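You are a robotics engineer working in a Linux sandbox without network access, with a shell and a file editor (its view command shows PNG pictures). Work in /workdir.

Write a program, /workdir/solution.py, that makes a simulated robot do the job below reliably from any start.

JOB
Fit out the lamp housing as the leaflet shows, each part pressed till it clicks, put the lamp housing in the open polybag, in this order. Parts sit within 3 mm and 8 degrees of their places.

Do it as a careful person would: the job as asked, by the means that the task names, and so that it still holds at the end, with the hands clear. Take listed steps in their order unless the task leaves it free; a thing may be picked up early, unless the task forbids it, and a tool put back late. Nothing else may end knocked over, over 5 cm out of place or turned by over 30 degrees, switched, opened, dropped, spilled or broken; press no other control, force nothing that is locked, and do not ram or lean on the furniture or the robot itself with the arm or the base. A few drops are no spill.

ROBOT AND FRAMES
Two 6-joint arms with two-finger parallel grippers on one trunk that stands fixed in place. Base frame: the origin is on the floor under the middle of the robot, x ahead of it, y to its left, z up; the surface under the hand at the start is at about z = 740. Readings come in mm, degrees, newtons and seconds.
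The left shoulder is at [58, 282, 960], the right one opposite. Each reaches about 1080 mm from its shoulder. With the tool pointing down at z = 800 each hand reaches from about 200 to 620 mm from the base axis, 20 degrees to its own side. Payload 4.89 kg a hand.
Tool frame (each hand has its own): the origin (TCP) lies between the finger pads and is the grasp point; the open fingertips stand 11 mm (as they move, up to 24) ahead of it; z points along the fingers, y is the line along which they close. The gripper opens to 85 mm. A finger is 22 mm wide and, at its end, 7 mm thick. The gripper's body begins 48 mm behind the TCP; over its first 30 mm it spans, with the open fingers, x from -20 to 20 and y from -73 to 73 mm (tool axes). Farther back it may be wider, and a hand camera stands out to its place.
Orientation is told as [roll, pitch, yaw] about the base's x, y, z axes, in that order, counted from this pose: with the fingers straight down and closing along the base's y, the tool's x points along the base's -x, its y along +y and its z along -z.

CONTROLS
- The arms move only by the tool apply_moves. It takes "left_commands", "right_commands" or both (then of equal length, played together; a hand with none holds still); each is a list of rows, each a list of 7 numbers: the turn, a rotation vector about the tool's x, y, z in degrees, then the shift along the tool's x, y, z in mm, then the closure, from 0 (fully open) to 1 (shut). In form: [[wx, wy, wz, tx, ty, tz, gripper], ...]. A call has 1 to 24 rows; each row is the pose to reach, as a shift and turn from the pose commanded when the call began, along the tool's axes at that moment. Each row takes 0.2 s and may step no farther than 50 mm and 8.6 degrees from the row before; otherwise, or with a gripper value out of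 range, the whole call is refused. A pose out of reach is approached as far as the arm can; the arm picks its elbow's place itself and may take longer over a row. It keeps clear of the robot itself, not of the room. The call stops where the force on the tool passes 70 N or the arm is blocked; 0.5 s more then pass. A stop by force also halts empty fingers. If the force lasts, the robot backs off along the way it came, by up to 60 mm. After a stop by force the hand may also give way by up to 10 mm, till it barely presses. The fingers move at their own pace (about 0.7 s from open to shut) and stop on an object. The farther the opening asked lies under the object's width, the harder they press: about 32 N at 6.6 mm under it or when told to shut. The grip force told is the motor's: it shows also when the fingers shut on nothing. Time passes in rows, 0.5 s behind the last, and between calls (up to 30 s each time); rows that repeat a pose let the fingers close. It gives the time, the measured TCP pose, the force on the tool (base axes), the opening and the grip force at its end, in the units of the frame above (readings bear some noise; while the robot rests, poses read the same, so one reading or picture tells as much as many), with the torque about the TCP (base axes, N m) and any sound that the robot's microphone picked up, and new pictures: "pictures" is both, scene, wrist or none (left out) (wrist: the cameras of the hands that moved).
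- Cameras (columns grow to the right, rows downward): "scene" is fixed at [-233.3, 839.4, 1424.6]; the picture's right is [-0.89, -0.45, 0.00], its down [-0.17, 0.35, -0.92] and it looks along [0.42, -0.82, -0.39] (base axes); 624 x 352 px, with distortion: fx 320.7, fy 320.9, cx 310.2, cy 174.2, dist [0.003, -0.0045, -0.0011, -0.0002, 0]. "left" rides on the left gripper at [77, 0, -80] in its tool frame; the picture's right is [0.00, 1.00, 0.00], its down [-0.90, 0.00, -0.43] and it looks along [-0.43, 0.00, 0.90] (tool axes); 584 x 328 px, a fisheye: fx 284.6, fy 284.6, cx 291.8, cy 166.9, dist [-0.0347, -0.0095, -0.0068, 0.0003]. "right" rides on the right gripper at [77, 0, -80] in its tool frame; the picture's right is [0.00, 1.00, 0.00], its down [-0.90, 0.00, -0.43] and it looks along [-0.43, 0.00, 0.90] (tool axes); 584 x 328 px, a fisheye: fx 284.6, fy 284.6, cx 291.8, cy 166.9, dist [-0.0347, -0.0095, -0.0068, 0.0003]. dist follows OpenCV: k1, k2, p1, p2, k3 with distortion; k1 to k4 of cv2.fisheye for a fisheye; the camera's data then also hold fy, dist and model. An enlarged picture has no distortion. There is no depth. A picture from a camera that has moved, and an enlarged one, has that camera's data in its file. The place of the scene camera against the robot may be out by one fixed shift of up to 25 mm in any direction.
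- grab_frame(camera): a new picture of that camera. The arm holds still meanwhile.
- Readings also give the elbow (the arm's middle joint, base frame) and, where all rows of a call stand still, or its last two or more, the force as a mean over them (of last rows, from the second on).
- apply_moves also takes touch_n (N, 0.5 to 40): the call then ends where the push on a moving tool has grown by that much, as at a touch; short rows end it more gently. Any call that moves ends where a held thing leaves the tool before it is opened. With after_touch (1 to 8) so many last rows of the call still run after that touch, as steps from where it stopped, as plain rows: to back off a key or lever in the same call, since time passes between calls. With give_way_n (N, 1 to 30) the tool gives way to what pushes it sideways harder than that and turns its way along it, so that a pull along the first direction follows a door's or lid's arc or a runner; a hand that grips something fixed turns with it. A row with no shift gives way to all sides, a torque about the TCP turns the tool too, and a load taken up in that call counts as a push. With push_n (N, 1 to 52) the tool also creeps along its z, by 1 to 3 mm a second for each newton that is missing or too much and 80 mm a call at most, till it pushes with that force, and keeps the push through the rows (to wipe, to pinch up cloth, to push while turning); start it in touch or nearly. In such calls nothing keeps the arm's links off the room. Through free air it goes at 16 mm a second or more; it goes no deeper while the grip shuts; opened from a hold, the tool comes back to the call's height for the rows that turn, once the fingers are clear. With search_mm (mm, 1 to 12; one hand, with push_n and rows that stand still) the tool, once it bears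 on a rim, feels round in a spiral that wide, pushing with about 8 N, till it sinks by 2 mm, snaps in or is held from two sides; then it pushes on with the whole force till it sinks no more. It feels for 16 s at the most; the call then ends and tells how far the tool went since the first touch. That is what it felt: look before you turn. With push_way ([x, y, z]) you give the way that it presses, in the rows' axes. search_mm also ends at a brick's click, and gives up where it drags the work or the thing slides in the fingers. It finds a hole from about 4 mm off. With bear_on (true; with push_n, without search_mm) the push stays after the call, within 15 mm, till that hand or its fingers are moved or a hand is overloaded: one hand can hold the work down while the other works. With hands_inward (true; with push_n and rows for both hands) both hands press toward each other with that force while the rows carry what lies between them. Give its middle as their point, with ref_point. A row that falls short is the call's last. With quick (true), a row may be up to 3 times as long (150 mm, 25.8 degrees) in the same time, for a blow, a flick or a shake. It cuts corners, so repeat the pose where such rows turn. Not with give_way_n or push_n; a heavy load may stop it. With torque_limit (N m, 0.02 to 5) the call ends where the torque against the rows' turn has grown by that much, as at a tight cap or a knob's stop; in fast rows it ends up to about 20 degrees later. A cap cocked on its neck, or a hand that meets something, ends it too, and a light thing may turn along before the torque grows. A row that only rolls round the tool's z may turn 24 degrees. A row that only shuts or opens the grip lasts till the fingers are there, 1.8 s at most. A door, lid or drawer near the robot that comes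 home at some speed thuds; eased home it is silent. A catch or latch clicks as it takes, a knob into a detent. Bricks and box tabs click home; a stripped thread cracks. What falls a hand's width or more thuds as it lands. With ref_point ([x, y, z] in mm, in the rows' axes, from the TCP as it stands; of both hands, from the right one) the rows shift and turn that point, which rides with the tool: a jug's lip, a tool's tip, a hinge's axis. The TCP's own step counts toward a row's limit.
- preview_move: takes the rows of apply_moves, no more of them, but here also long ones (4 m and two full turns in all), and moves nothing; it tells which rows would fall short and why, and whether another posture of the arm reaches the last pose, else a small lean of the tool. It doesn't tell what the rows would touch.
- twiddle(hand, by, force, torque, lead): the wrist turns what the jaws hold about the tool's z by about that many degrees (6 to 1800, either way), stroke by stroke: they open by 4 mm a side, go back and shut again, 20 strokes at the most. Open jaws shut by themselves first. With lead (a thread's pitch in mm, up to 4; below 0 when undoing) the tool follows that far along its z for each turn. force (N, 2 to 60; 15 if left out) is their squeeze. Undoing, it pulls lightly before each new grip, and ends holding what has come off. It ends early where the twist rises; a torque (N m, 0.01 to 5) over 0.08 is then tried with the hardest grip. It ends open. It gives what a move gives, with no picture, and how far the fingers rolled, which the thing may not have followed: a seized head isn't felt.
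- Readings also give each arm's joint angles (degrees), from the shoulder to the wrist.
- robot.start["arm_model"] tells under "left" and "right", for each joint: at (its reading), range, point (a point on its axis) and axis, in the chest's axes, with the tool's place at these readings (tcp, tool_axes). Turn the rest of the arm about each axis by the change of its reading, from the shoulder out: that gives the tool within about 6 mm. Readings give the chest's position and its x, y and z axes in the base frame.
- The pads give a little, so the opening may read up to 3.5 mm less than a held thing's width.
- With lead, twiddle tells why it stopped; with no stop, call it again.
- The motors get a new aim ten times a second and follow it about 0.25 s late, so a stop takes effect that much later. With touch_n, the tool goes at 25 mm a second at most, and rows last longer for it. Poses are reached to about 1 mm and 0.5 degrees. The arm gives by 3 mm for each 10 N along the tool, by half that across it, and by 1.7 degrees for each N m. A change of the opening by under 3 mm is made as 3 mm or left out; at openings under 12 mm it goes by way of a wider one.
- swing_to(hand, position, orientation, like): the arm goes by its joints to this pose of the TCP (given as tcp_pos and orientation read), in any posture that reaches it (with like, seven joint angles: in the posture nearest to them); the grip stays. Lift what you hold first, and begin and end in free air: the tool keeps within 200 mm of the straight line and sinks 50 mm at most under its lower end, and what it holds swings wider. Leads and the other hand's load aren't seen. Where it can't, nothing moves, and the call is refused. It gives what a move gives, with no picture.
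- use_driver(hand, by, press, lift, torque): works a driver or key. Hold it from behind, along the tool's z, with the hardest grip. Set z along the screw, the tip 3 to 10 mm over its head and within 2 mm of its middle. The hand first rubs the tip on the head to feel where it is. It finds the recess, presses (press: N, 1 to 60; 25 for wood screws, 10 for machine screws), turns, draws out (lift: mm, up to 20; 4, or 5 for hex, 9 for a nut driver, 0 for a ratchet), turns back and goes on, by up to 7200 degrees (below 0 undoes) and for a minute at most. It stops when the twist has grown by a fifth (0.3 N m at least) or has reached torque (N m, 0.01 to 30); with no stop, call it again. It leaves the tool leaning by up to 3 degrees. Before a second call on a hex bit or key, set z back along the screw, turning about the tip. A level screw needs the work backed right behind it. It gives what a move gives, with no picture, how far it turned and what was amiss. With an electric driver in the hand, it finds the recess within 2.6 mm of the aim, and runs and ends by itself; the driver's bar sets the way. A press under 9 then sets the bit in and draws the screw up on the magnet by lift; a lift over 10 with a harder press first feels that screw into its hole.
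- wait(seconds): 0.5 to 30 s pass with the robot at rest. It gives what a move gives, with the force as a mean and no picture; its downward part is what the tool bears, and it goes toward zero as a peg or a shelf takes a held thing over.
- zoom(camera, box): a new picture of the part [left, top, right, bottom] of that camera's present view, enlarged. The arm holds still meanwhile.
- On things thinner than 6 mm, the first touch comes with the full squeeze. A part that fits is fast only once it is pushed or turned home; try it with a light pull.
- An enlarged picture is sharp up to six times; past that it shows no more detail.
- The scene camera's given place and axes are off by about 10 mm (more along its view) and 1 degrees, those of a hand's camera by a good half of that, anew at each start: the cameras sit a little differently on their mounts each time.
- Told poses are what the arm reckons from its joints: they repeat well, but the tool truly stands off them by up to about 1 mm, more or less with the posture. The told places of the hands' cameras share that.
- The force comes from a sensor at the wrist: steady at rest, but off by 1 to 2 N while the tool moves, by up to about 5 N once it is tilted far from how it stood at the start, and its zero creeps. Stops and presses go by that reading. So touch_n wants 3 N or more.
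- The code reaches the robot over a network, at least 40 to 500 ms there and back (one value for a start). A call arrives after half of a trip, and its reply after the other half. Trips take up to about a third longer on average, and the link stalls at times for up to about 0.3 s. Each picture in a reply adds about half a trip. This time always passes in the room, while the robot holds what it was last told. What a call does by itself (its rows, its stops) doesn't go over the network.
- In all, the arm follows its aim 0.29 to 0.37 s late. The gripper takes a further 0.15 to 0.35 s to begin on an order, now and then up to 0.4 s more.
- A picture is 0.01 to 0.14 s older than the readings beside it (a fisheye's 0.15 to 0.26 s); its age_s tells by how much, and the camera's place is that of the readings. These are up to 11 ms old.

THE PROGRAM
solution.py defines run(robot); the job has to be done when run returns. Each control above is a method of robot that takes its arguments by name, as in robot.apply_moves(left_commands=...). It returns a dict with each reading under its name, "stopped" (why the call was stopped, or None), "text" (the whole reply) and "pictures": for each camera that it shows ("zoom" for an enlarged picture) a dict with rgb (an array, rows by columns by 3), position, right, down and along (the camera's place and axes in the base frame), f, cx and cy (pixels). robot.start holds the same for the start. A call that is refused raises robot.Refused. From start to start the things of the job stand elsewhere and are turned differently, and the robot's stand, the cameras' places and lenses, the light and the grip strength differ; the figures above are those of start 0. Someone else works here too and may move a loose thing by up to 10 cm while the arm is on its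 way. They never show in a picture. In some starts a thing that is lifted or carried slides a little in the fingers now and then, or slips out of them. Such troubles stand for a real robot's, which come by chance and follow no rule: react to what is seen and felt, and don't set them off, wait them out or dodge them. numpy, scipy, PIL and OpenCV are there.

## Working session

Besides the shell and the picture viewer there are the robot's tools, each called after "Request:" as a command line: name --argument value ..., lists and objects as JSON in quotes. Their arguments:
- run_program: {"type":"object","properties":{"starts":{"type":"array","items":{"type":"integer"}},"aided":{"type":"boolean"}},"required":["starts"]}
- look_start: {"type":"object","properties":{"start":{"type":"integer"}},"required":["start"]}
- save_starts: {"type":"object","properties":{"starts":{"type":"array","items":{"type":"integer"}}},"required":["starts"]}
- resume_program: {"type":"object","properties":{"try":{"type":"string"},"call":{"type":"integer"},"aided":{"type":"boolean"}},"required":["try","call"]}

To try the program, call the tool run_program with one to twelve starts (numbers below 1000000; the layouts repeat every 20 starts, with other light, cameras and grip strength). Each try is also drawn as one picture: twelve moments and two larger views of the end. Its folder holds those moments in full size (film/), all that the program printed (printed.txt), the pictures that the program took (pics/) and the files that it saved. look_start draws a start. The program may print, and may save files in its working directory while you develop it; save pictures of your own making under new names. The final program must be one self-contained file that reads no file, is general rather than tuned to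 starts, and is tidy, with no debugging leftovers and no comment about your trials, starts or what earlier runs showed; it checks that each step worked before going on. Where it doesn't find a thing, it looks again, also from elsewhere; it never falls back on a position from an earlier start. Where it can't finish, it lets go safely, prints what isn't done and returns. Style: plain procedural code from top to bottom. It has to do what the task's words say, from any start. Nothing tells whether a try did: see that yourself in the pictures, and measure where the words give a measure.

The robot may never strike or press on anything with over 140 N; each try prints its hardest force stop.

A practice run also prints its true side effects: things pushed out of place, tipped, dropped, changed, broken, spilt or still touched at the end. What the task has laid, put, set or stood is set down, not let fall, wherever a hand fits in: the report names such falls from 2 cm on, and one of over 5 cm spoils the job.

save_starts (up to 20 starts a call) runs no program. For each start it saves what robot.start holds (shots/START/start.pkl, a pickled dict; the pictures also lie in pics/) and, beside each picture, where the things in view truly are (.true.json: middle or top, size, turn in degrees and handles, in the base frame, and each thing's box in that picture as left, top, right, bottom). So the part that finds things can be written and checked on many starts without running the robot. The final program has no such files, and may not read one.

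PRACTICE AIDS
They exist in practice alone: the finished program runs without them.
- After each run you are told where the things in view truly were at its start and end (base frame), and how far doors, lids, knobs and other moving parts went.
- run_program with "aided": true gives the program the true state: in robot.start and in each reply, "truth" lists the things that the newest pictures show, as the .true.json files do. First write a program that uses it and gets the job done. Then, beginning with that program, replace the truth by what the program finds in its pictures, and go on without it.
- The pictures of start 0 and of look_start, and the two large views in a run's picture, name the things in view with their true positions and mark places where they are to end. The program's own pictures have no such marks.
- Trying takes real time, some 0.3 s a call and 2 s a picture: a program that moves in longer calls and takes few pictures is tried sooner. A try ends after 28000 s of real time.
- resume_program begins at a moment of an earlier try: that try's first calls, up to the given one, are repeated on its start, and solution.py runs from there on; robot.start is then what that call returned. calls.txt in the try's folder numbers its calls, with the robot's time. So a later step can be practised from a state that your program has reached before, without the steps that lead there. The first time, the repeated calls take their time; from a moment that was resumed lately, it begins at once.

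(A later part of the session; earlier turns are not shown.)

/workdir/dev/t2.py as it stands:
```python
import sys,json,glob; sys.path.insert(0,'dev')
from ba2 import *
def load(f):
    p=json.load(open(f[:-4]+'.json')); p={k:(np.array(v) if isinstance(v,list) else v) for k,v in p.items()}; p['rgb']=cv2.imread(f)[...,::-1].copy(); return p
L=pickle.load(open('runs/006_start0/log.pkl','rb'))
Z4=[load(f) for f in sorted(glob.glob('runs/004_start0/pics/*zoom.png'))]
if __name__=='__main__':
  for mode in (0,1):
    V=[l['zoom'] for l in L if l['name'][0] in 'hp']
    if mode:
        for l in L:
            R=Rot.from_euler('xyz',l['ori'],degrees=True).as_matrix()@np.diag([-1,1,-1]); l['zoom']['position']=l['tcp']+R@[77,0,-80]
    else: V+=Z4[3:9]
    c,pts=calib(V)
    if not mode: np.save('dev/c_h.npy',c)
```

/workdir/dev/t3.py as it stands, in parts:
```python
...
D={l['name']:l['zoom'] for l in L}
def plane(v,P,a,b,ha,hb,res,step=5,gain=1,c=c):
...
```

View /workdir/v/m.png

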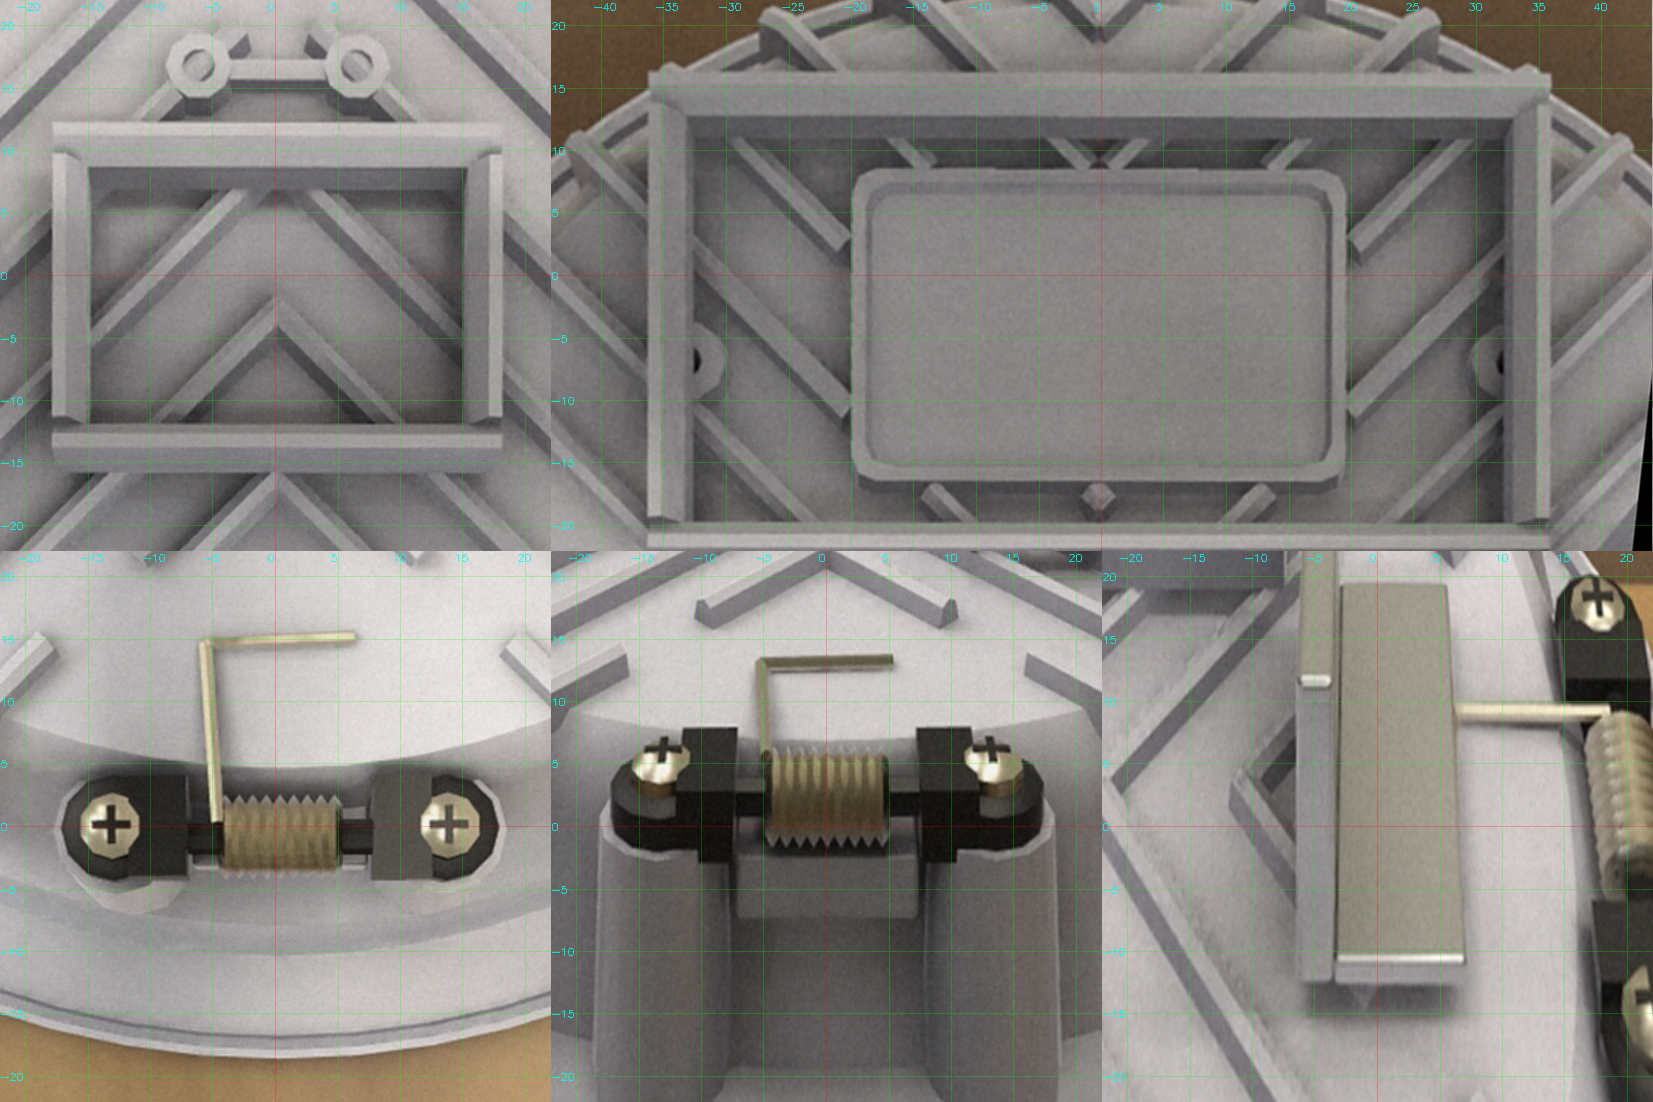

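```bash
cd /workdir; cat > dev/t4.py <<'E'
import sys; sys.path.insert(0,'dev')
from t3 import *
a=np.radians(-160); xc=np.array([np.cos(a),np.sin(a),0]); zc=np.array([np.sin(a),-np.cos(a),0])
C=np.array([560.5,12,754])
ims=[plane(Z4[i],C,xc,zc,20,20,.07,step=2.5 and 5,gain=1.8) for i in (2,0,1)]
g=[plane(D['g0'],[842.5,173,749],[0,-1,0],[0,0,1],20,20,.07,gain=1.8),plane(D['g1'],[842.5,173,758.5],[0,-1,0],[1,0,0],20,20,.07,gain=1.8),plane(D['h6'],O+[0,-40,820],[-1,0,0],[0,0,1],20,20,.07,gain=1)]
cv2.imwrite('v/m.png',np.vstack([np.hstack(ims),np.hstack(g)]))
E
python3 dev/t4.py
```

```text
(no output)
```

View /workdir/v/m.png

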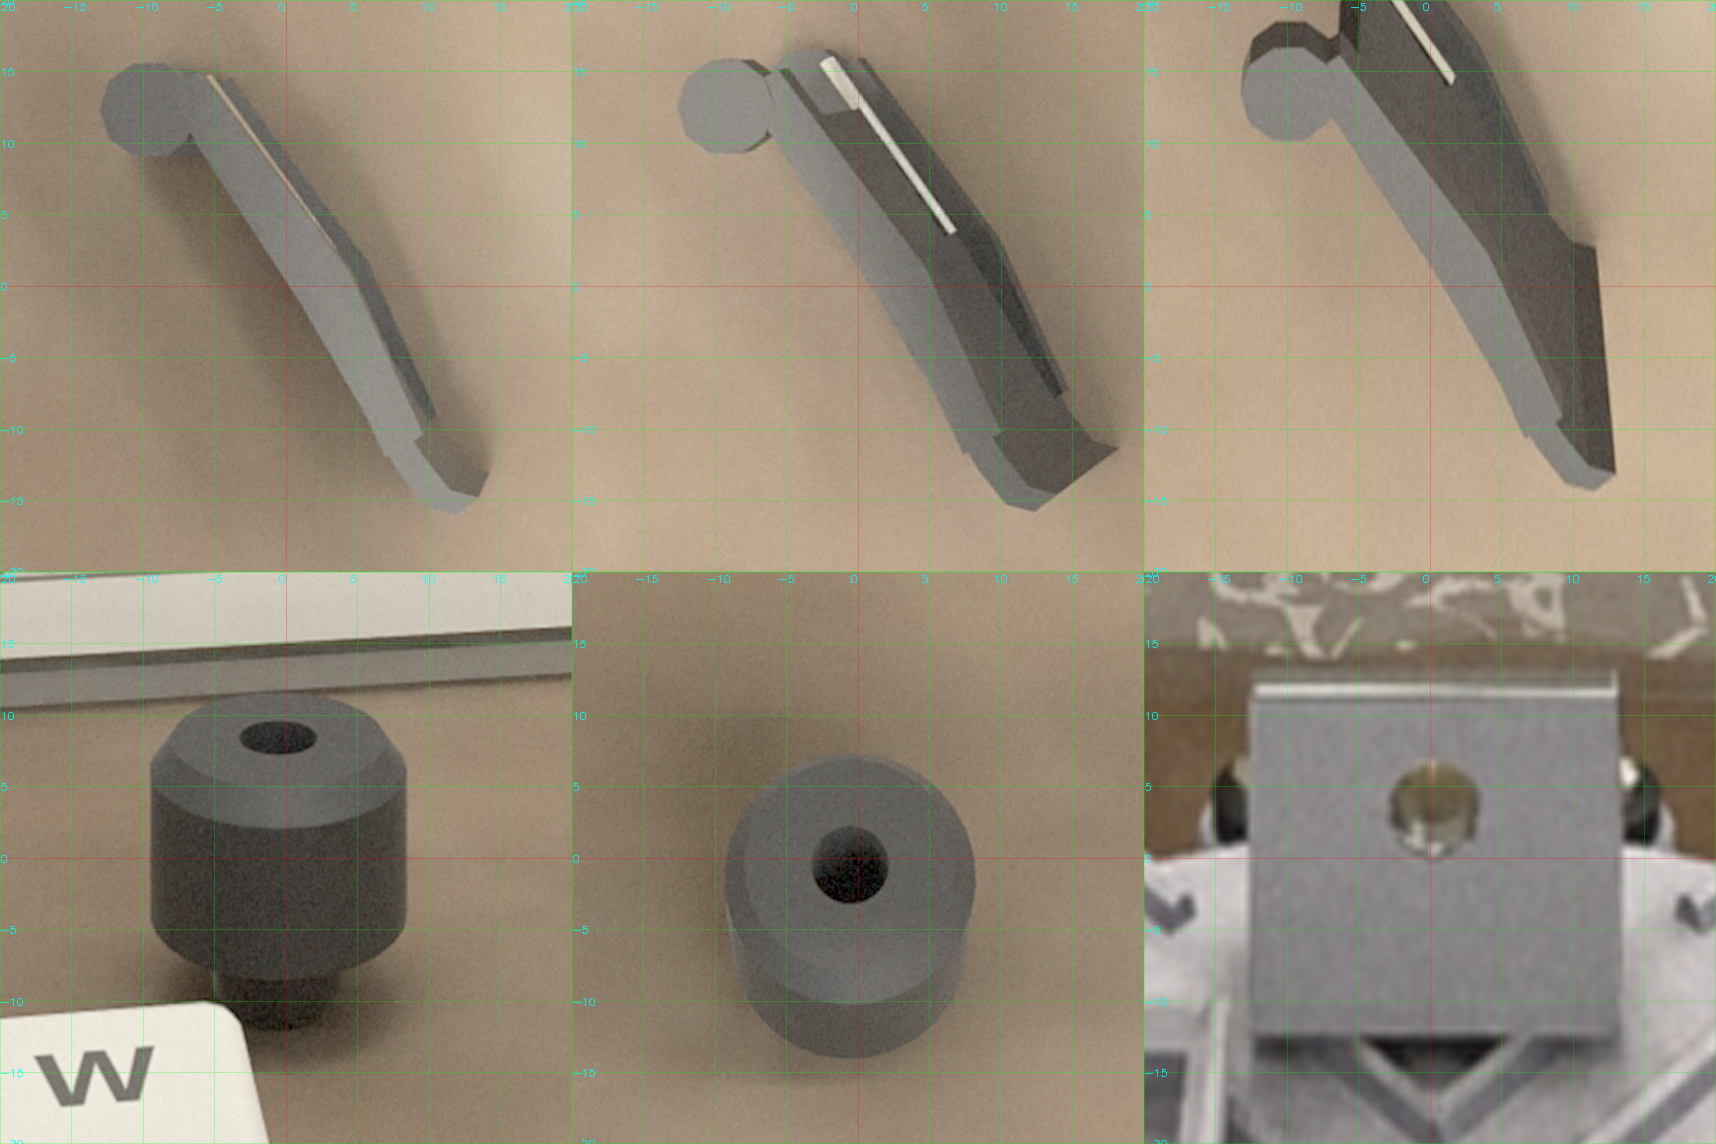

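```bash
cd /workdir
cat > dev/core.py <<'E'
import numpy as np, cv2, pickle
from scipy.spatial.transform import Rotation
np.set_printoptions(precision=1,suppress=True,linewidth=160)
UP = np.array([0., 0, 1])
DOWNWARD = np.diag([-1., 1, -1])
now = {}
grip = {'left':0,'right':0}
def unit(v): return np.asarray(v, float) / np.linalg.norm(v)
def turn(axis, degrees): return Rotation.from_rotvec(unit(axis) * degrees, degrees=True).as_matrix()
def rotvec(R): return Rotation.from_matrix(R).as_rotvec(degrees=True)
def pose(h):
    return np.array(now[h + '_tcp_pos']), Rotation.from_euler('xyz', now[h + '_orientation'], degrees=True).as_matrix() @ DOWNWARD
def ori(r,p,y): return Rotation.from_euler('xyz',[r,p,y],degrees=True).as_matrix()@DOWNWARD
def wrist_axis(h,p,z):
    s=1 if h=='left' else -1
    w=p-242*z-[60,420*s,960]
    heading=np.arctan2(w[1],w[0])+s*np.arcsin(min(1,134/np.hypot(*w[:2])))
    m=np.array([-np.sin(heading),np.cos(heading),0])
    return w,m,unit(np.cross(z,m))
def spin(h,p,R):
    d=wrist_axis(h,p,R[:,2])[2]
    return np.degrees(np.arctan2(d@R[:,1],-d@R[:,0]))
def from_spin(h,p,z,a):
    x=-turn(z,a)@wrist_axis(h,p,z)[2]
    return np.c_[x,np.cross(z,x),z]
def brief(r,h,tag=''):
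    extra=[l for l in r['text'].split('\n') if not l.startswith(('left_','right_','chest','clock')) and 'allow a turn' not in l]
    print(tag,'t',r['clock'],h[0],r[h+'_tcp_pos'],r[h+'_orientation'],'F',r[h+'_wrist_force'],'T',r[h+'_torque'],'o',r[h+'_opening'],r[h+'_finger_force'],r['stopped'] or '',extra or '')
def call(robot,h,rows,tag=None,**k):
    r=robot.apply_moves(**{h+'_commands':[[float(a) for a in row] for row in rows]},**k); now.update(r)
    if tag is not None or r['stopped'] or 'reach' in r['text']: brief(r,h,tag or '')
    return r
def move(robot,h,p,R=None,step=45,hold=0,tag=None,**k):
    p0,R0=pose(h); p=np.array(p,float)
    if R is None: R=R0
    a0,a1=spin(h,p0,R0),spin(h,p,R)
    n=max(1,int(np.ceil(np.linalg.norm(p-p0)/step)))
    while True:
        way=[(p0,R0)]+[(p0+(p-p0)*t,from_spin(h,p0+(p-p0)*t,unit(R0[:,2]*(1-t)+R[:,2]*t),a0+(a1-a0)*t)) for t in np.arange(1,n+1)/n]
        if max(np.linalg.norm(rotvec(a[1].T@b[1])) for a,b in zip(way,way[1:]))<7.5: break
        n+=1
    way+=[way[-1]]*hold
    while len(way)>1:
        part=way[1:21]; b,B=way[0]; way=way[len(part):]
        r=call(robot,h,[[*rotvec(B.T@Q),*(B.T@(q-b)),grip[h]] for q,Q in part],tag if len(way)==1 else None,**k)
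        if r['stopped']: break
    return r
def place(robot,h,p,R,tag=None,**k):
    move(robot,h,p,R,hold=1,**k)
    for _ in range(3):
        q,Q=pose(h)
        if np.linalg.norm(q-p)<.2 and np.linalg.norm(rotvec(Q.T@R))<.15: break
        move(robot,h,p,R,hold=1)
    if tag is not None: brief(now,h,tag)
def jaws(robot,h,w,tag=None,**k):
    grip[h]=float(np.clip(1-w/85,0,1))
    return call(robot,h,[[0,0,0,0,0,0,grip[h]]]*2,tag,**k)
def proj(pic,P):
    d=np.atleast_2d(P)-np.array(pic['position'])
    x,y,z=d@np.array(pic['right']),d@np.array(pic['down']),d@np.array(pic['along'])
    if pic.get('model')=='fisheye':
        r=np.hypot(x,y)+1e-9; t=np.arctan2(r,z); k=pic['dist']
        td=t*(1+k[0]*t**2+k[1]*t**4+k[2]*t**6+k[3]*t**8)
        return np.c_[pic['cx']+pic['f']*td*x/r,pic['cy']+pic['fy']*td*y/r]
    return np.c_[pic['cx']+pic['f']*x/z,pic['cy']+pic['f']*y/z]
def snap(robot,h,P,w,name):
    pic=robot.grab_frame(camera=h)['pictures'][h]
    u,v=proj(pic,P)[0]; H,W=pic['rgb'].shape[:2]
    u=np.clip(u,w/2,W-w/2); v=np.clip(v,w/2,H-w/2)
    z=robot.zoom(camera=h,box=[u-w/2,v-w/2,u+w/2,v+w/2])['pictures']['zoom']
    cv2.imwrite(name+'.png',z['rgb'][::-1,::-1,::-1]); pickle.dump((z,dict(pose=(pose('left'),pose('right')),open=(now['left_opening'],now['right_opening']))),open(name+'.pkl','wb'))
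    return z
def lookpose(P,dist,az,el):
    R=ori(0,-(90-el-25.5),az)
    cam=np.array(P)-dist*R@np.array([-.4305,0,.9026])
    return cam-R@np.array([77,0,-80.]),R
E
cat > dev/e5.py <<'E'
def run(robot):
    now.update(robot.start)
    move(robot,'right',[520,-400,1150],ori(0,0,0))
    for w in (85,70,55,40,28,16,0):
        jaws(robot,'left',w)
        place(robot,'left',[520,420,772],ori(0,0,0))
        move(robot,'left',[520,420,745],ori(0,0,0),step=1.5,touch_n=4,tag=f'touch {w}')
        now.update(robot.wait(seconds=.5)); brief(now,'left')
        move(robot,'left',[520,420,775],ori(0,0,0),tag='up')
    place(robot,'left',[500,60,950],ori(0,0,0))
    P=np.array([500,60,1000.])
    move(robot,'right',*lookpose(P,330,90,10),hold=2,tag='look')
    for w in (85,20):
        jaws(robot,'left',w)
        place(robot,'left',[500,60,950],ori(0,0,0)); snap(robot,'right',P,200,f'ga{w}')
        place(robot,'left',[500,60,950],ori(0,0,-90)); snap(robot,'right',P,200,f'gb{w}')
    p,R=pose('left'); snap(robot,'left',p+R@[0,0,15],150,'own')
E
cat dev/core.py dev/e5.py > solution.py
```

```text
(no output)
```

Request:
run_program --starts '[0]' --aided true

```text
start 0: the program ran to its end; ended at 122 s after 90 calls; force stops 0; side effects: none; picture: runs/007_start0/film.png
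truly, at the start (base frame, mm): spring clip middle [637.0, 334.0, 747.0], turned -128.0 degrees; spring clip middle [560.0, 12.0, 747.0], turned -160.0 degrees; cable grommet middle [842.0, 173.0, 749.0], turned -3.0 degrees; terminal block middle [537.0, 101.0, 748.0], turned 16.0 degrees; terminal cover middle [748.0, 328.0, 751.0], turned 179.0 degrees; lamp driver middle [784.0, 206.0, 751.0], turned -82.0 degrees; lamp housing middle [712.0, 0.0, 802.0], turned -90.0 degrees; open polybag middle [712.0, -290.0, 779.0]
truly, at the end (base frame, mm): spring clip middle [637.0, 334.0, 747.0], turned -128.0 degrees; spring clip middle [560.0, 12.0, 747.0], turned -160.0 degrees; cable grommet middle [842.0, 173.0, 749.0], turned -3.0 degrees; terminal block middle [537.0, 101.0, 748.0], turned 16.0 degrees; terminal cover middle [748.0, 328.0, 751.0], turned 179.0 degrees; lamp driver middle [784.0, 206.0, 751.0], turned -82.0 degrees; lamp housing middle [712.0, 0.0, 802.0], turned -90.0 degrees; open polybag middle [712.0, -290.0, 779.0]
as was asked; the commanded pose now lies on the row's line, as far along as the tool got ["stopped in row 9 (left hand): the force on the tool changed by as much as was asked; the commanded pose now lies on the row's line, as far along as the tool got"]
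 t 47.6 l [519.9, 419.8, 762.1] [0.1, 0.0, -0.2] F [0.3, -0.2, 0.5] T [0.01, 0.05, 0.01] o 40.6 0.1  
up t 48.5 l [519.0, 420.7, 774.7] [-0.4, -0.3, 0.3] F [0.2, 0.1, 0.1] T [-0.02, 0.02, -0.01] o 40.6 0.1  
touch 28 t 56.9 l [520.1, 420.5, 763.5] [0.0, 0.0, -0.2] F [0.2, -0.5, 0.7] T [0.02, -0.02, 0.02] o 28.5 0.0 stopped in row 8 (left hand): the force on the tool changed by as much as was asked; the commanded pose now lies on the row's line, as far along as the tool got ["stopped in row 8 (left hand): the force on the tool changed by as much as was asked; the commanded pose now lies on the row's line, as far along as the tool got"]
 t 58.0 l [520.0, 420.6, 763.5] [0.1, -0.1, -0.1] F [-0.1, -0.1, 0.7] T [-0.01, -0.02, 0.02] o 28.5 0.0  
up t 59.0 l [519.8, 419.2, 775.0] [0.1, -0.1, -0.2] F [0.2, -0.1, 0.1] T [0.01, 0.03, 0.01] o 28.5 0.0  
touch 16 t 67.4 l [519.7, 420.0, 764.1] [0.0, -0.1, -0.2] F [0.9, -0.4, 0.3] T [0.05, 0.1, 0.01] o 16.4 0.0 stopped in row 8 (left hand): the force on the tool changed by as much as was asked; the commanded pose now lies on the row's line, as far along as the tool got ["stopped in row 8 (left hand): the force on the tool changed by as much as was asked; the commanded pose now lies on the row's line, as far along as the tool got"]
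 t 68.5 l [519.7, 420.1, 764.1] [0.0, -0.1, -0.2] F [0.4, -0.1, 0.3] T [0.02, 0.05, 0.02] o 16.4 0.1  
up t 69.5 l [519.9, 420.3, 774.6] [0.5, 0.1, 0.4] F [0.4, -0.1, 0.1] T [0.0, 0.06, 0.0] o 16.4 0.1  
touch 0 t 78.0 l [519.7, 419.8, 763.9] [0.0, -0.1, -0.2] F [0.1, -0.2, 0.3] T [0.01, 0.01, 0.01] o 0.0 22.4 stopped in row 8 (left hand): the force on the tool changed by as much as was asked; the commanded pose now lies on the row's line, as far along as the tool got ["stopped in row 8 (left hand): the force on the tool changed by as much as was asked; the commanded pose now lies on the row's line, as far along as the tool got"]
 t 79.1 l [519.8, 419.8, 763.9] [0.0, -0.1, -0.2] F [0.6, 0.0, 0.0] T [0.0, 0.08, 0.02] o 0.0 23.0  
up t 80.0 l [520.4, 420.1, 775.1] [0.0, -0.2, 0.3] F [0.5, -0.1, -0.7] T [0.01, 0.09, -0.01] o 0.0 22.9  
look t 90.4 r [499.7, -154.9, 1073.5] [-0.2, -54.7, 90.4] F [2.1, -0.8, 0.9] T [-0.05, 0.12, 0.32] o 85.0 0.0
```

```bash
cd /workdir; d=$(ls -d runs/* | tail -1); grep '^ t' $d/printed.txt | cut -c1-130; cat > dev/t5.py <<'E'
import sys; sys.path.insert(0,'dev')
from t3 import *
ims=[]
for n in ('ga85','gb85','gb20'):
    z,s=pickle.load(open(f'runs/007_start0/{n}.pkl','rb')); p,R=s['pose'][0]
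    a=R[:,0] if n[1]=='a' else R[:,1]
    ims.append(plane(z,p-R[:,2]*60,a,-R[:,2],110,100,.4,step=20,gain=2,c=np.load('dev/c_r.npy')*[1,1,.6,1,1,1]))
z,s=pickle.load(open(f'runs/007_start0/own.pkl','rb'))
o=cv2.resize((255*(z['rgb'][::-1,::-1,::-1]/255)**.5).astype(np.uint8),(501,501))
cv2.imwrite('v/m.png',np.hstack(ims+[o]))
E
python3 dev/t5.py
```

```text
 t 14.1 l [519.7, 419.8, 750.6] [0.1, 0.0, -0.1] F [0.3, 0.0, 0.3] T [0.0, 0.06, 0.02] o 85.0 0.0  
 t 25.8 l [520.4, 420.1, 756.0] [0.1, 0.0, -0.2] F [0.1, -0.2, 0.7] T [0.04, 0.0, 0.01] o 70.6 0.4  
 t 37.0 l [520.0, 419.7, 759.9] [0.0, 0.0, -0.2] F [0.7, 0.2, 0.5] T [-0.04, 0.1, 0.02] o 55.4 0.1  
 t 47.6 l [519.9, 419.8, 762.1] [0.1, 0.0, -0.2] F [0.3, -0.2, 0.5] T [0.01, 0.05, 0.01] o 40.6 0.1  
 t 58.0 l [520.0, 420.6, 763.5] [0.1, -0.1, -0.1] F [-0.1, -0.1, 0.7] T [-0.01, -0.02, 0.02] o 28.5 0.0  
 t 68.5 l [519.7, 420.1, 764.1] [0.0, -0.1, -0.2] F [0.4, -0.1, 0.3] T [0.02, 0.05, 0.02] o 16.4 0.1  
 t 79.1 l [519.8, 419.8, 763.9] [0.0, -0.1, -0.2] F [0.6, 0.0, 0.0] T [0.0, 0.08, 0.02] o 0.0 23.0  
```

View /workdir/v/m.png

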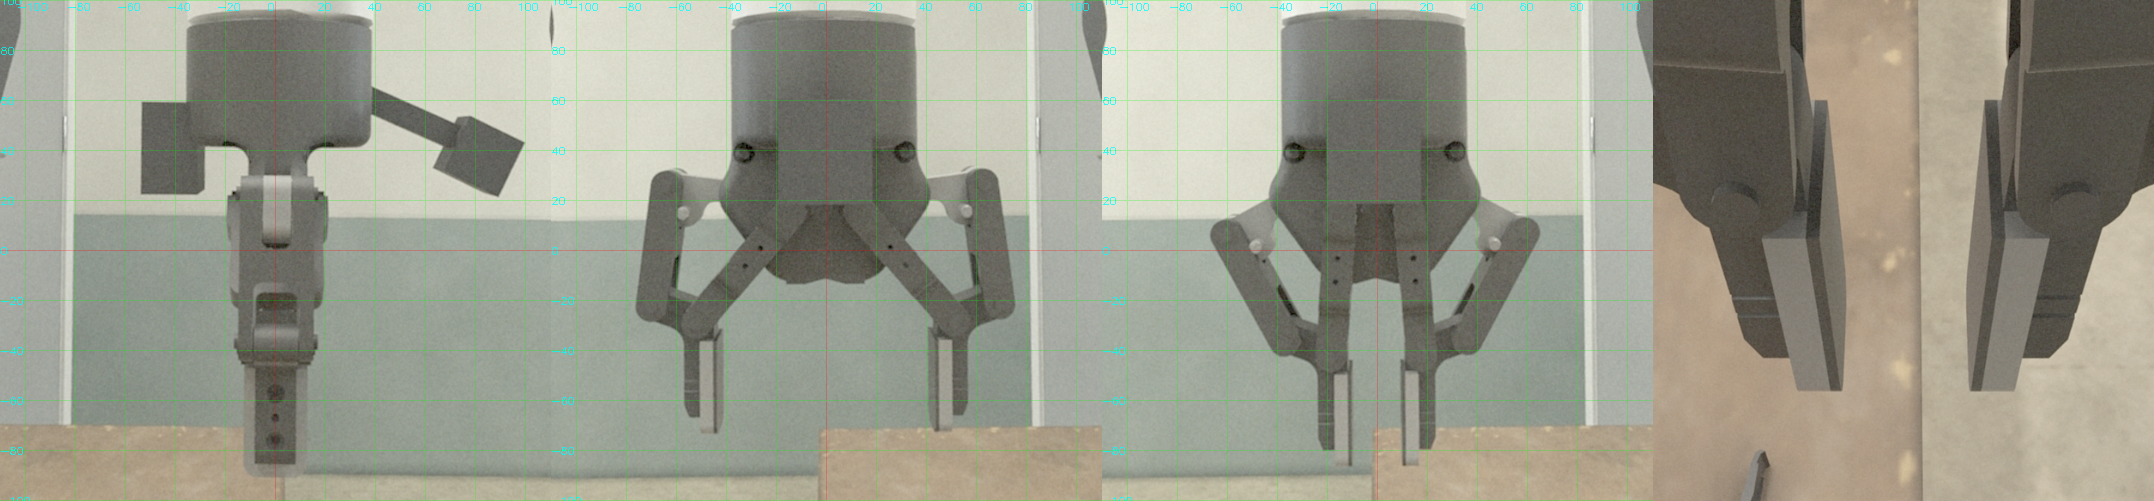

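```bash
cd /workdir
cat > dev/fit.py <<'E'
def prism(profile, y0, y1):
    return np.array([[x, y, z] for x, z in profile for y in (y0, y1)], float)
def ring(r, n=16):
    a = np.arange(n) * 2 * np.pi / n
    return np.c_[r * np.cos(a), r * np.sin(a)]
CLIP = [prism(profile, s * y0, s * y1) for s in (-1, 1) for profile, y0, y1 in (
    (ring(3.35, 10), 5.1, 6.9),
    ([(1, 3), (2.9, 3), (14.5, -11.3), (10.7, -14), (3.05, -1.6)], 5.6, 6.9),
    ([(14.5, -11.3), (19.15, -22.8), (16.75, -24.2), (10.7, -14)], 5.6, 6.9))] + [prism(profile, -6.9, 6.9) for profile in (
    [(3.05, -1.6), (4.4, -.7), (12, -13.2), (10.7, -14)],
    [(10.7, -14), (12, -13.2), (18.55, -23.15), (19.85, -25.5), (19.55, -27.7), (16.75, -24.2)],
    [(19.85, -25.5), (23.05, -27.1), (21.55, -28.25), (19.55, -27.7)])]
def camera(pic, c):
    u, _, vt = np.linalg.svd(np.c_[pic['right'], pic['down'], pic['along']])
    R = u @ vt
    return dict(pic, p=np.array(pic['position']) + R @ c[:3], R=R @ Rotation.from_rotvec(c[3:], degrees=True).as_matrix())
def project(view, P):
    d = (P - view['p']) @ view['R']
    return d[..., :2] / d[..., 2:] * view['f'] + [view['cx'], view['cy']]
def sample(image, uv):
    return cv2.remap(image, np.asarray(uv, np.float32), None, cv2.INTER_LINEAR, borderMode=cv2.BORDER_REPLICATE)
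def silhouette(view, pieces, R, t):
    mask = np.zeros(view['rgb'].shape[:2], np.uint8)
    for piece in pieces:
        cv2.fillConvexPoly(mask, cv2.convexHull(np.int32(project(view, piece @ R.T + t) * 8)), 1, shift=3)
    return mask
def outline(view, pieces, R, t, spacing=6):
    mask = np.zeros(view['rgb'].shape[:2], np.uint8)
    A, B = [], []
    for piece in pieces:
        P = piece @ R.T + t
        uv = project(view, P)
        hull = cv2.convexHull(np.float32(uv), returnPoints=False).ravel()
        cv2.fillConvexPoly(mask, np.int32(uv[hull] * 8), 1, shift=3)
        A.append(P[hull]); B.append(P[np.roll(hull, -1)])
    A, B = np.vstack(A), np.vstack(B)
    edge = project(view, B) - project(view, A)
    length = np.linalg.norm(edge, axis=1) + 1e-9
    at = np.arange(spacing / 2, length.sum(), spacing)
    k = np.searchsorted(np.cumsum(length), at)
    P = B[k] + (A[k] - B[k]) * ((np.cumsum(length)[k] - at) / length[k])[:, None]
    normal = edge[k][:, ::-1] * [1, -1] / length[k, None]
    keep = sample(mask, (project(view, P) + 2 * normal)[None])[0] == 0
    return P[keep], normal[keep]
def fit(views, pieces, R, t, reaches=(4, 3, 2, 2, 1, 1, .6), free=np.eye(6)):
    for reach in reaches:
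        J, r, w = [], [], []
        for view in views:
            P, normal = outline(view, pieces, R, t)
            scale = view['f'] / np.linalg.norm(t - view['p'])
            offsets = np.linspace(-1.5, 1.5, 31) * reach
            uv = project(view, P)
            line = sample(view['like'], uv[:, None] + normal[:, None] * offsets[:, None] * scale)
            drop = np.nan_to_num(sum(line[:, 5 - k:26 - k] - line[:, 5 + k:26 + k] for k in (1, 2, 3, 4, 5))) / 5
            drop = np.maximum(drop, 0) * np.exp(-.7 * (offsets[5:26] / reach) ** 2)
            peak = np.where(drop > .7 * drop.max(1, keepdims=True), drop, 0)
            found = peak @ offsets[5:26] / (peak.sum(1) + 1e-9)
            moves = [np.broadcast_to(e, P.shape) for e in np.eye(3)] + [np.cross(e, P - t) / 15 for e in np.eye(3)]
            J.append(np.stack([((project(view, P + .1 * m) - uv) * normal).sum(1) * 10 / scale for m in moves], 1))
            r.append(found); w.append(drop.max(1))
        J, r, w = np.vstack(J) @ free.T, np.concatenate(r), np.concatenate(w)
        step = np.zeros(len(free))
        for _ in range(3):
            k = w / (1 + ((r - J @ step) / (.4 * reach)) ** 2)
            step = np.linalg.solve((J.T * k) @ J + .5 * np.eye(len(free)), (J.T * k) @ r)
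        step = step @ free
        t, R = t + step[:3], Rotation.from_rotvec(step[3:] / 15).as_matrix() @ R
    return R, t
def blackness(view):
    im = cv2.GaussianBlur(view['rgb'].astype(np.float32), (0, 0), 1.2)
    table = np.median(im.reshape(-1, 3), 0)
    warm = np.log((im[..., 0] + 8) / (im[..., 2] + 8))
    level = im.mean(2) / table.mean()
    like = np.maximum(np.clip((.28 - warm) / .2 + .5, 0, 1) * np.clip((1. - level) / .2 + .5, 0, 1), np.clip((.25 - level) / .1 + .5, 0, 1))
    return like.astype(np.float32)
def overlay(view, pieces, R, t):
    im = (255 * (view['rgb'][..., ::-1] / 255) ** .6).astype(np.uint8).copy()
    for u, v in project(view, outline(view, pieces, R, t, 4)[0]): cv2.circle(im, (int(round(u)), int(round(v))), 1, (0, 255, 0), -1)
    return im
def find_clip(views, centre):
    best = []
    mid = np.array([10, 0, -12.5])
    for heading in range(0, 360, 30):
        for roll in range(0, 360, 90):
            R = turn(UP, heading) @ turn([1, 0, 0], roll) @ turn([0, 1, 0], -49)
            R, t = fit(views, CLIP, R, centre - R @ mid, (6, 5, 4, 3, 2, 1))
            best.append((agreement(views, CLIP, R, t), R, t))
    best.sort(key=lambda b: -b[0])
    out = []
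    for s, R, t in best[:6]:
        R, t = fit(views, CLIP, R, t, (2, 2, 1, 1, 1, .6, .6, .6))
        out.append((agreement(views, CLIP, R, t), R, t))
    out.sort(key=lambda b: -b[0])
    return out
def agreement(views, pieces, R, t):
    both = either = 0
    for view in views:
        mask = silhouette(view, pieces, R, t) > 0
        seen = view['like'] > .5
        n, labels = cv2.connectedComponents(seen.astype(np.uint8))
        touched = np.zeros(n, bool); touched[labels[mask]] = True; touched[0] = False
        seen = touched[labels]
        both += (mask & seen).sum(); either += (mask | seen).sum()
    return both / max(either, 1)
E
cat > dev/t6.py <<'E'
import sys,time; sys.path.insert(0,'dev')
from t2 import Z4
exec(open('dev/core.py').read()); exec(open('dev/fit.py').read())
c=np.load('dev/c_h.npy'); ims=[]
for zs,C in ((Z4[:3],[560,12,747.]),(Z4[-3:],[637,334,747.])):
    V=[camera(z,c) for z in zs]
    for v in V: v['like']=blackness(v)
    t0=time.time(); out=find_clip(V,np.array(C)); print(time.time()-t0,[round(o[0],3) for o in out])
    s,R,t=out[0]; print(t,t+R@[10,0,-12.5],np.degrees(np.arctan2(R[1,0],R[0,0])),np.degrees(np.arccos(R[2,2])))
    ims.append(np.hstack([overlay(v,CLIP,R,t) for v in V]))
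cv2.imwrite('v/m.png',cv2.resize(np.vstack(ims),None,fx=.8,fy=.8,interpolation=cv2.INTER_AREA))
E
python3 dev/t6.py
```

```text
1.799797534942627 [np.float64(0.912), np.float64(0.912), np.float64(0.912), np.float64(0.912), np.float64(0.912), np.float64(0.679)]
[565.5  27.  746.1] [560.5  11.8 745.8] -159.72245074231176 89.75002922158278
1.4956610202789307 [np.float64(0.869), np.float64(0.869), np.float64(0.869), np.float64(0.768), np.float64(0.768), np.float64(0.762)]
[647.7 346.4 743.5] [638.  333.8 745.2] -127.53055866190091 134.90229632140063
```

View /workdir/v/m.png

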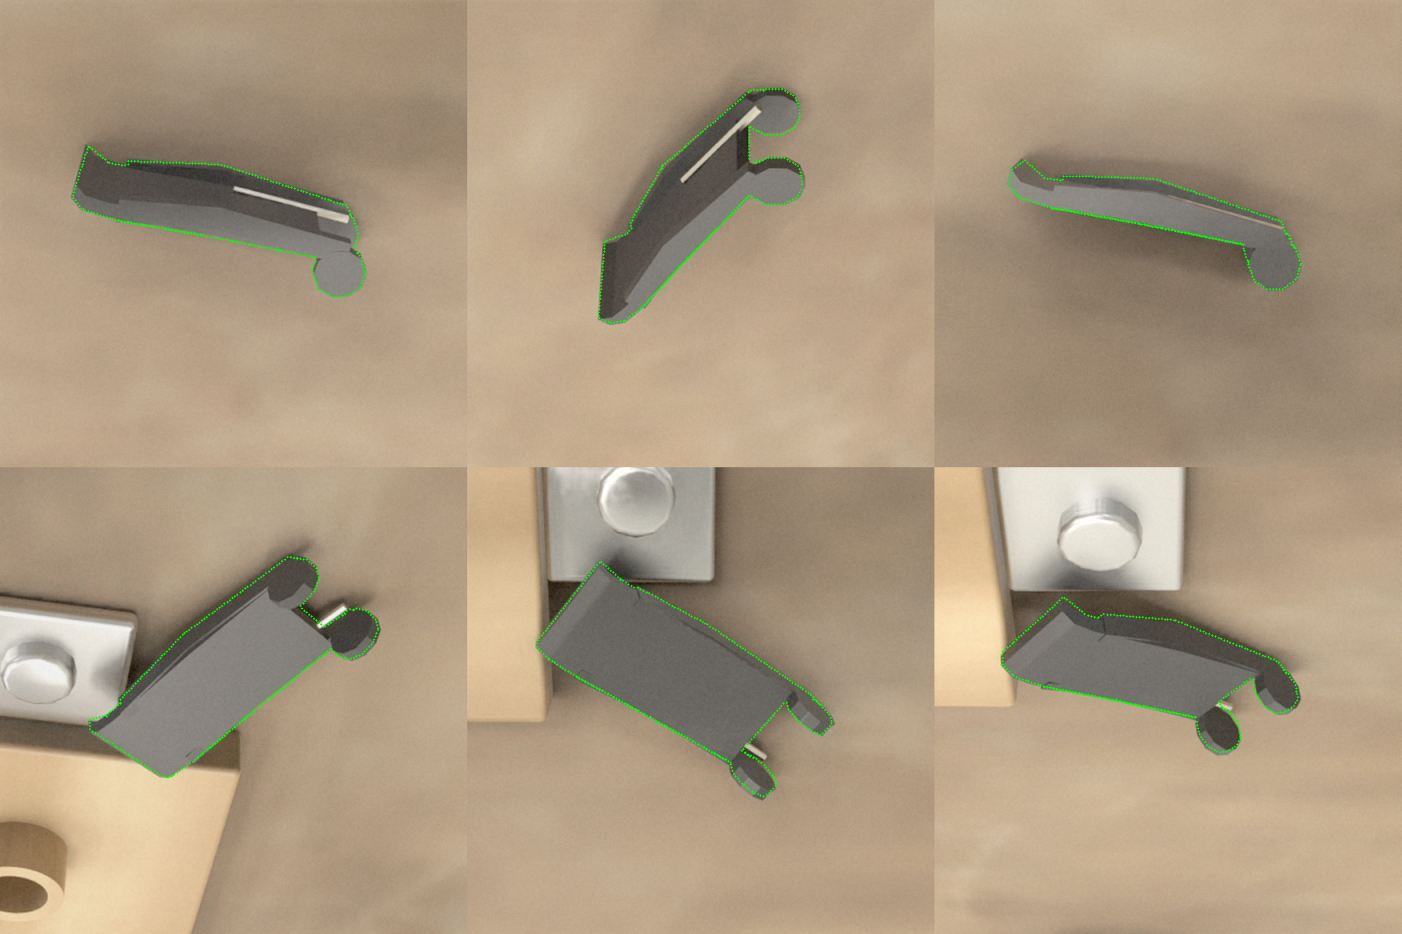

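```bash
cd /workdir; cat > dev/x.py <<'E'
CAL=np.array([0.27,4.7+.45,-6.16+1*-1,0.77,0.35,-0.14]); CAL=np.array([0.27,4.7-.47,-6.16-1,0.77,0.35,-0.14])
O=np.array([712.68,-.3,740.])
FLAT=turn([0,1,0],-49)
def tip(w): return np.interp(w,[0,16,28.5,40.6,55.4,70.6,85],[24.1,24.2,23.6,22.3,20,16.2,10.8])
cnt=[0]
def views(robot,h,P,azels,w=100,d=175):
    V=[]
    for az,el in azels:
        move(robot,h,*lookpose(P,d,az,el),hold=3)
        cnt[0]+=1
        v=camera(snap(robot,h,P,w,f'w{cnt[0]:02d}'),CAL); v['like']=blackness(v); V.append(v)
    return V
def seeclip(robot,h,P):
    V=views(robot,h,np.array(P,float),[(0,64),(-60,50)])
    s,R,t=find_clip(V,np.array(P,float))[0]
    cv2.imwrite(f'fit{cnt[0]:02d}.png',np.hstack([overlay(v,CLIP,R,t) for v in V]))
    print('clip',round(s,3),t+R@[10,0,-12.5],'yaw',np.degrees(np.arctan2(R[1,0],R[0,0])).round(1),'tilt',np.degrees(np.arccos(R[2,2])).round(1))
    return R,t
def truth(name):
    print([(t['centre'],t['yaw'],t['tilt']) for t in now.get('truth',[]) if name in t['name']])
E
cat > dev/e6.py <<'E'
def run(robot):
    now.update(robot.start); h='left'
    move(robot,'right',[450,-500,1150],ori(0,0,0))
    R,t=seeclip(robot,h,[560,12,747])
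    F=R@FLAT.T   # flat frame: u,w,h
    u,n=F[:,0],F[:,2]; u=unit(u*[1,1,0]); n=unit(n*[1,1,0])
    z=-UP; x=n if n[0]<0 else -n; G=np.c_[x,np.cross(z,x),z]
    p=t+16.15*u+n*(-3.3-2+11); p[2]=740+1+tip(39)
    jaws(robot,h,50); place(robot,h,p+40*UP,G); place(robot,h,p,G,tag='down')
    jaws(robot,h,0,'shut')
    move(robot,h,p+60*UP,G,tag='lift'); snap(robot,h,p+40*UP,110,'held1')
    T=turn(np.cross(n,UP),50)
    edge=t+16.15*u-3.3*n; edge[2]=740
    spot=np.array([500,230,742.])
    q=spot+T@(p-edge)
    move(robot,h,q+50*UP,T@G); place(robot,h,q+3*UP,T@G)
    move(robot,h,q-3*UP,T@G,step=1.5,touch_n=3,tag='set')
    jaws(robot,h,50,'open',pictures='wrist'); truth('clip')
    move(robot,h,pose(h)[0]+60*UP)
    R,t=seeclip(robot,h,spot); truth('clip')
    pickle.dump((R,t),open('pose.pkl','wb')); print(R.tolist(),t.tolist())
E
sed -i "s/def brief(r,h,tag=''):/def brief(r,h,tag=''):\n    if r['stopped']: r=dict(r,stopped='',text=r['text'].replace('; the commanded pose now lies on the row\\\\'s line, as far along as the tool got','').replace('the force on the tool changed by as much as was asked','touch'))/" dev/core.py
cat dev/core.py dev/fit.py dev/x.py dev/e6.py > solution.py; python3 -c "import solution"
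```

```text
(no output)
```

Request:
run_program --starts '[0]' --aided true

```text
start 0: the program ran to its end; ended at 46 s after 34 calls; force stops 0; side effects: none; picture: runs/008_start0/film.png
truly, at the start (base frame, mm): spring clip middle [637.0, 334.0, 747.0], turned -128.0 degrees; spring clip middle [560.0, 12.0, 747.0], turned -160.0 degrees; cable grommet middle [842.0, 173.0, 749.0], turned -3.0 degrees; terminal block middle [537.0, 101.0, 748.0], turned 16.0 degrees; terminal cover middle [748.0, 328.0, 751.0], turned 179.0 degrees; lamp driver middle [784.0, 206.0, 751.0], turned -82.0 degrees; lamp housing middle [712.0, 0.0, 802.0], turned -90.0 degrees; open polybag middle [712.0, -290.0, 779.0]
truly, at the end (base frame, mm): spring clip middle [637.0, 334.0, 747.0], turned -128.0 degrees; spring clip middle [505.0, 228.0, 744.0], turned -108.0 degrees; cable grommet middle [842.0, 173.0, 749.0], turned -3.0 degrees; terminal block middle [537.0, 101.0, 748.0], turned 16.0 degrees; terminal cover middle [748.0, 328.0, 751.0], turned 179.0 degrees; lamp driver middle [784.0, 206.0, 751.0], turned -82.0 degrees; lamp housing middle [712.0, 0.0, 802.0], turned -90.0 degrees; open polybag middle [712.0, -290.0, 779.0]
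clip 0.906 [560.1  12.  745.9] yaw -159.6 tilt 90.1
down t 23.1 l [553.8, 13.4, 763.8] [0.0, -0.3, -21.0] F [-0.1, 0.2, 0.1] T [-0.03, 0.0, 0.0] o 50.3 0.1  
shut t 25.3 l [553.8, 13.4, 763.9] [0.0, -0.3, -21.0] F [0.1, -0.2, 0.0] T [0.04, 0.03, 0.0] o 40.6 31.8  
lift t 26.4 l [554.6, 13.8, 823.8] [0.4, 0.1, -20.4] F [0.0, 0.1, -0.7] T [-0.01, -0.01, 0.0] o 40.6 31.5  
set t 35.7 l [512.1, 225.8, 763.0] [0.1, 49.8, -20.9] F [2.5, -1.6, -1.4] T [0.2, 0.39, -0.16] o 40.6 31.9  ['stopped in row 4 (left hand): touch']
open t 37.3 l [512.0, 225.8, 763.0] [0.1, 49.8, -20.9] F [2.1, -1.6, -2.2] T [0.19, 0.37, -0.18] o 49.9 0.0  
[([637.0, 334.0, 747.0], -128.0, 135), ([505.0, 228.0, 744.0], -108.0, 48)]
clip 0.931 [505.5 228.1 743.1] yaw -108.3 tilt 46.4
[([637.0, 334.0, 747.0], -128.0, 135), ([505.0, 228.0, 744.0], -108.0, 48)]
[[-0.21645865396686556, 0.9517169209289453, 0.21767074571559103], [-0.6551420272086271, -0.3069010544524762, 0.6903627068149978], [0.723833251037713, 0.006829728653970305, 0.689941142053936]] [510.4216755528182, 243.2798848162933, 744.4687511561248]
```

```bash
cd /workdir; cat > dev/e7.py <<'E'
def run(robot):
    now.update(robot.start); h='left'
    R,t=np.array([[-0.21645865396686556, 0.9517169209289453, 0.21767074571559103], [-0.6551420272086271, -0.3069010544524762, 0.6903627068149978], [0.723833251037713, 0.006829728653970305, 0.689941142053936]]),np.array([510.42, 243.28, 744.47])
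    a=np.degrees(np.arctan2(R[1,0],R[0,0])); R=turn(UP,a)@turn([0,1,0],-48); t[2]=743.4
    Gc=turn([0,1,0],25)@DOWNWARD      # tool in clip frame, camera on lug side
    corner=np.array([6,0,-10.3]); pc=corner-11*Gc[:,0]-tip(14)*Gc[:,2]
    p,G=t+R@pc,R@Gc
    print('corner z',(t+R@corner)[2])
    jaws(robot,h,26); move(robot,h,p+50*UP,G); place(robot,h,p+10*UP,G); place(robot,h,p,G,tag='down')
    jaws(robot,h,0,'shut')
    p1,G1=pose(h); Rg,tg=G1.T@R,G1.T@(t-p1)
    move(robot,h,p+100*UP,G,tag='lift')
    Rs=turn(UP,90); ts=O+[0,66.8,66.5]
    G=Rs@Rg.T; p=ts-G@tg
    place(robot,h,p+40*UP,G); place(robot,h,p+9*UP,G,tag='above')
    v=camera(snap(robot,h,ts,98,'above'),CAL); p1,G1=pose(h); cv2.imwrite('ov.png',overlay(v,CLIP,G1@Rg,p1+G1@tg))
    for k in range(16):
        r=call(robot,h,[[0,0,0,*(G.T@-UP),1]]*2,tag=f'{8-k}')
        if r['left_wrist_force'][2]>30: break
    snap(robot,h,ts,98,'pressed'); truth('clip')
E
cat dev/core.py dev/fit.py dev/x.py dev/e7.py > solution.py
```

```text
(no output)
```

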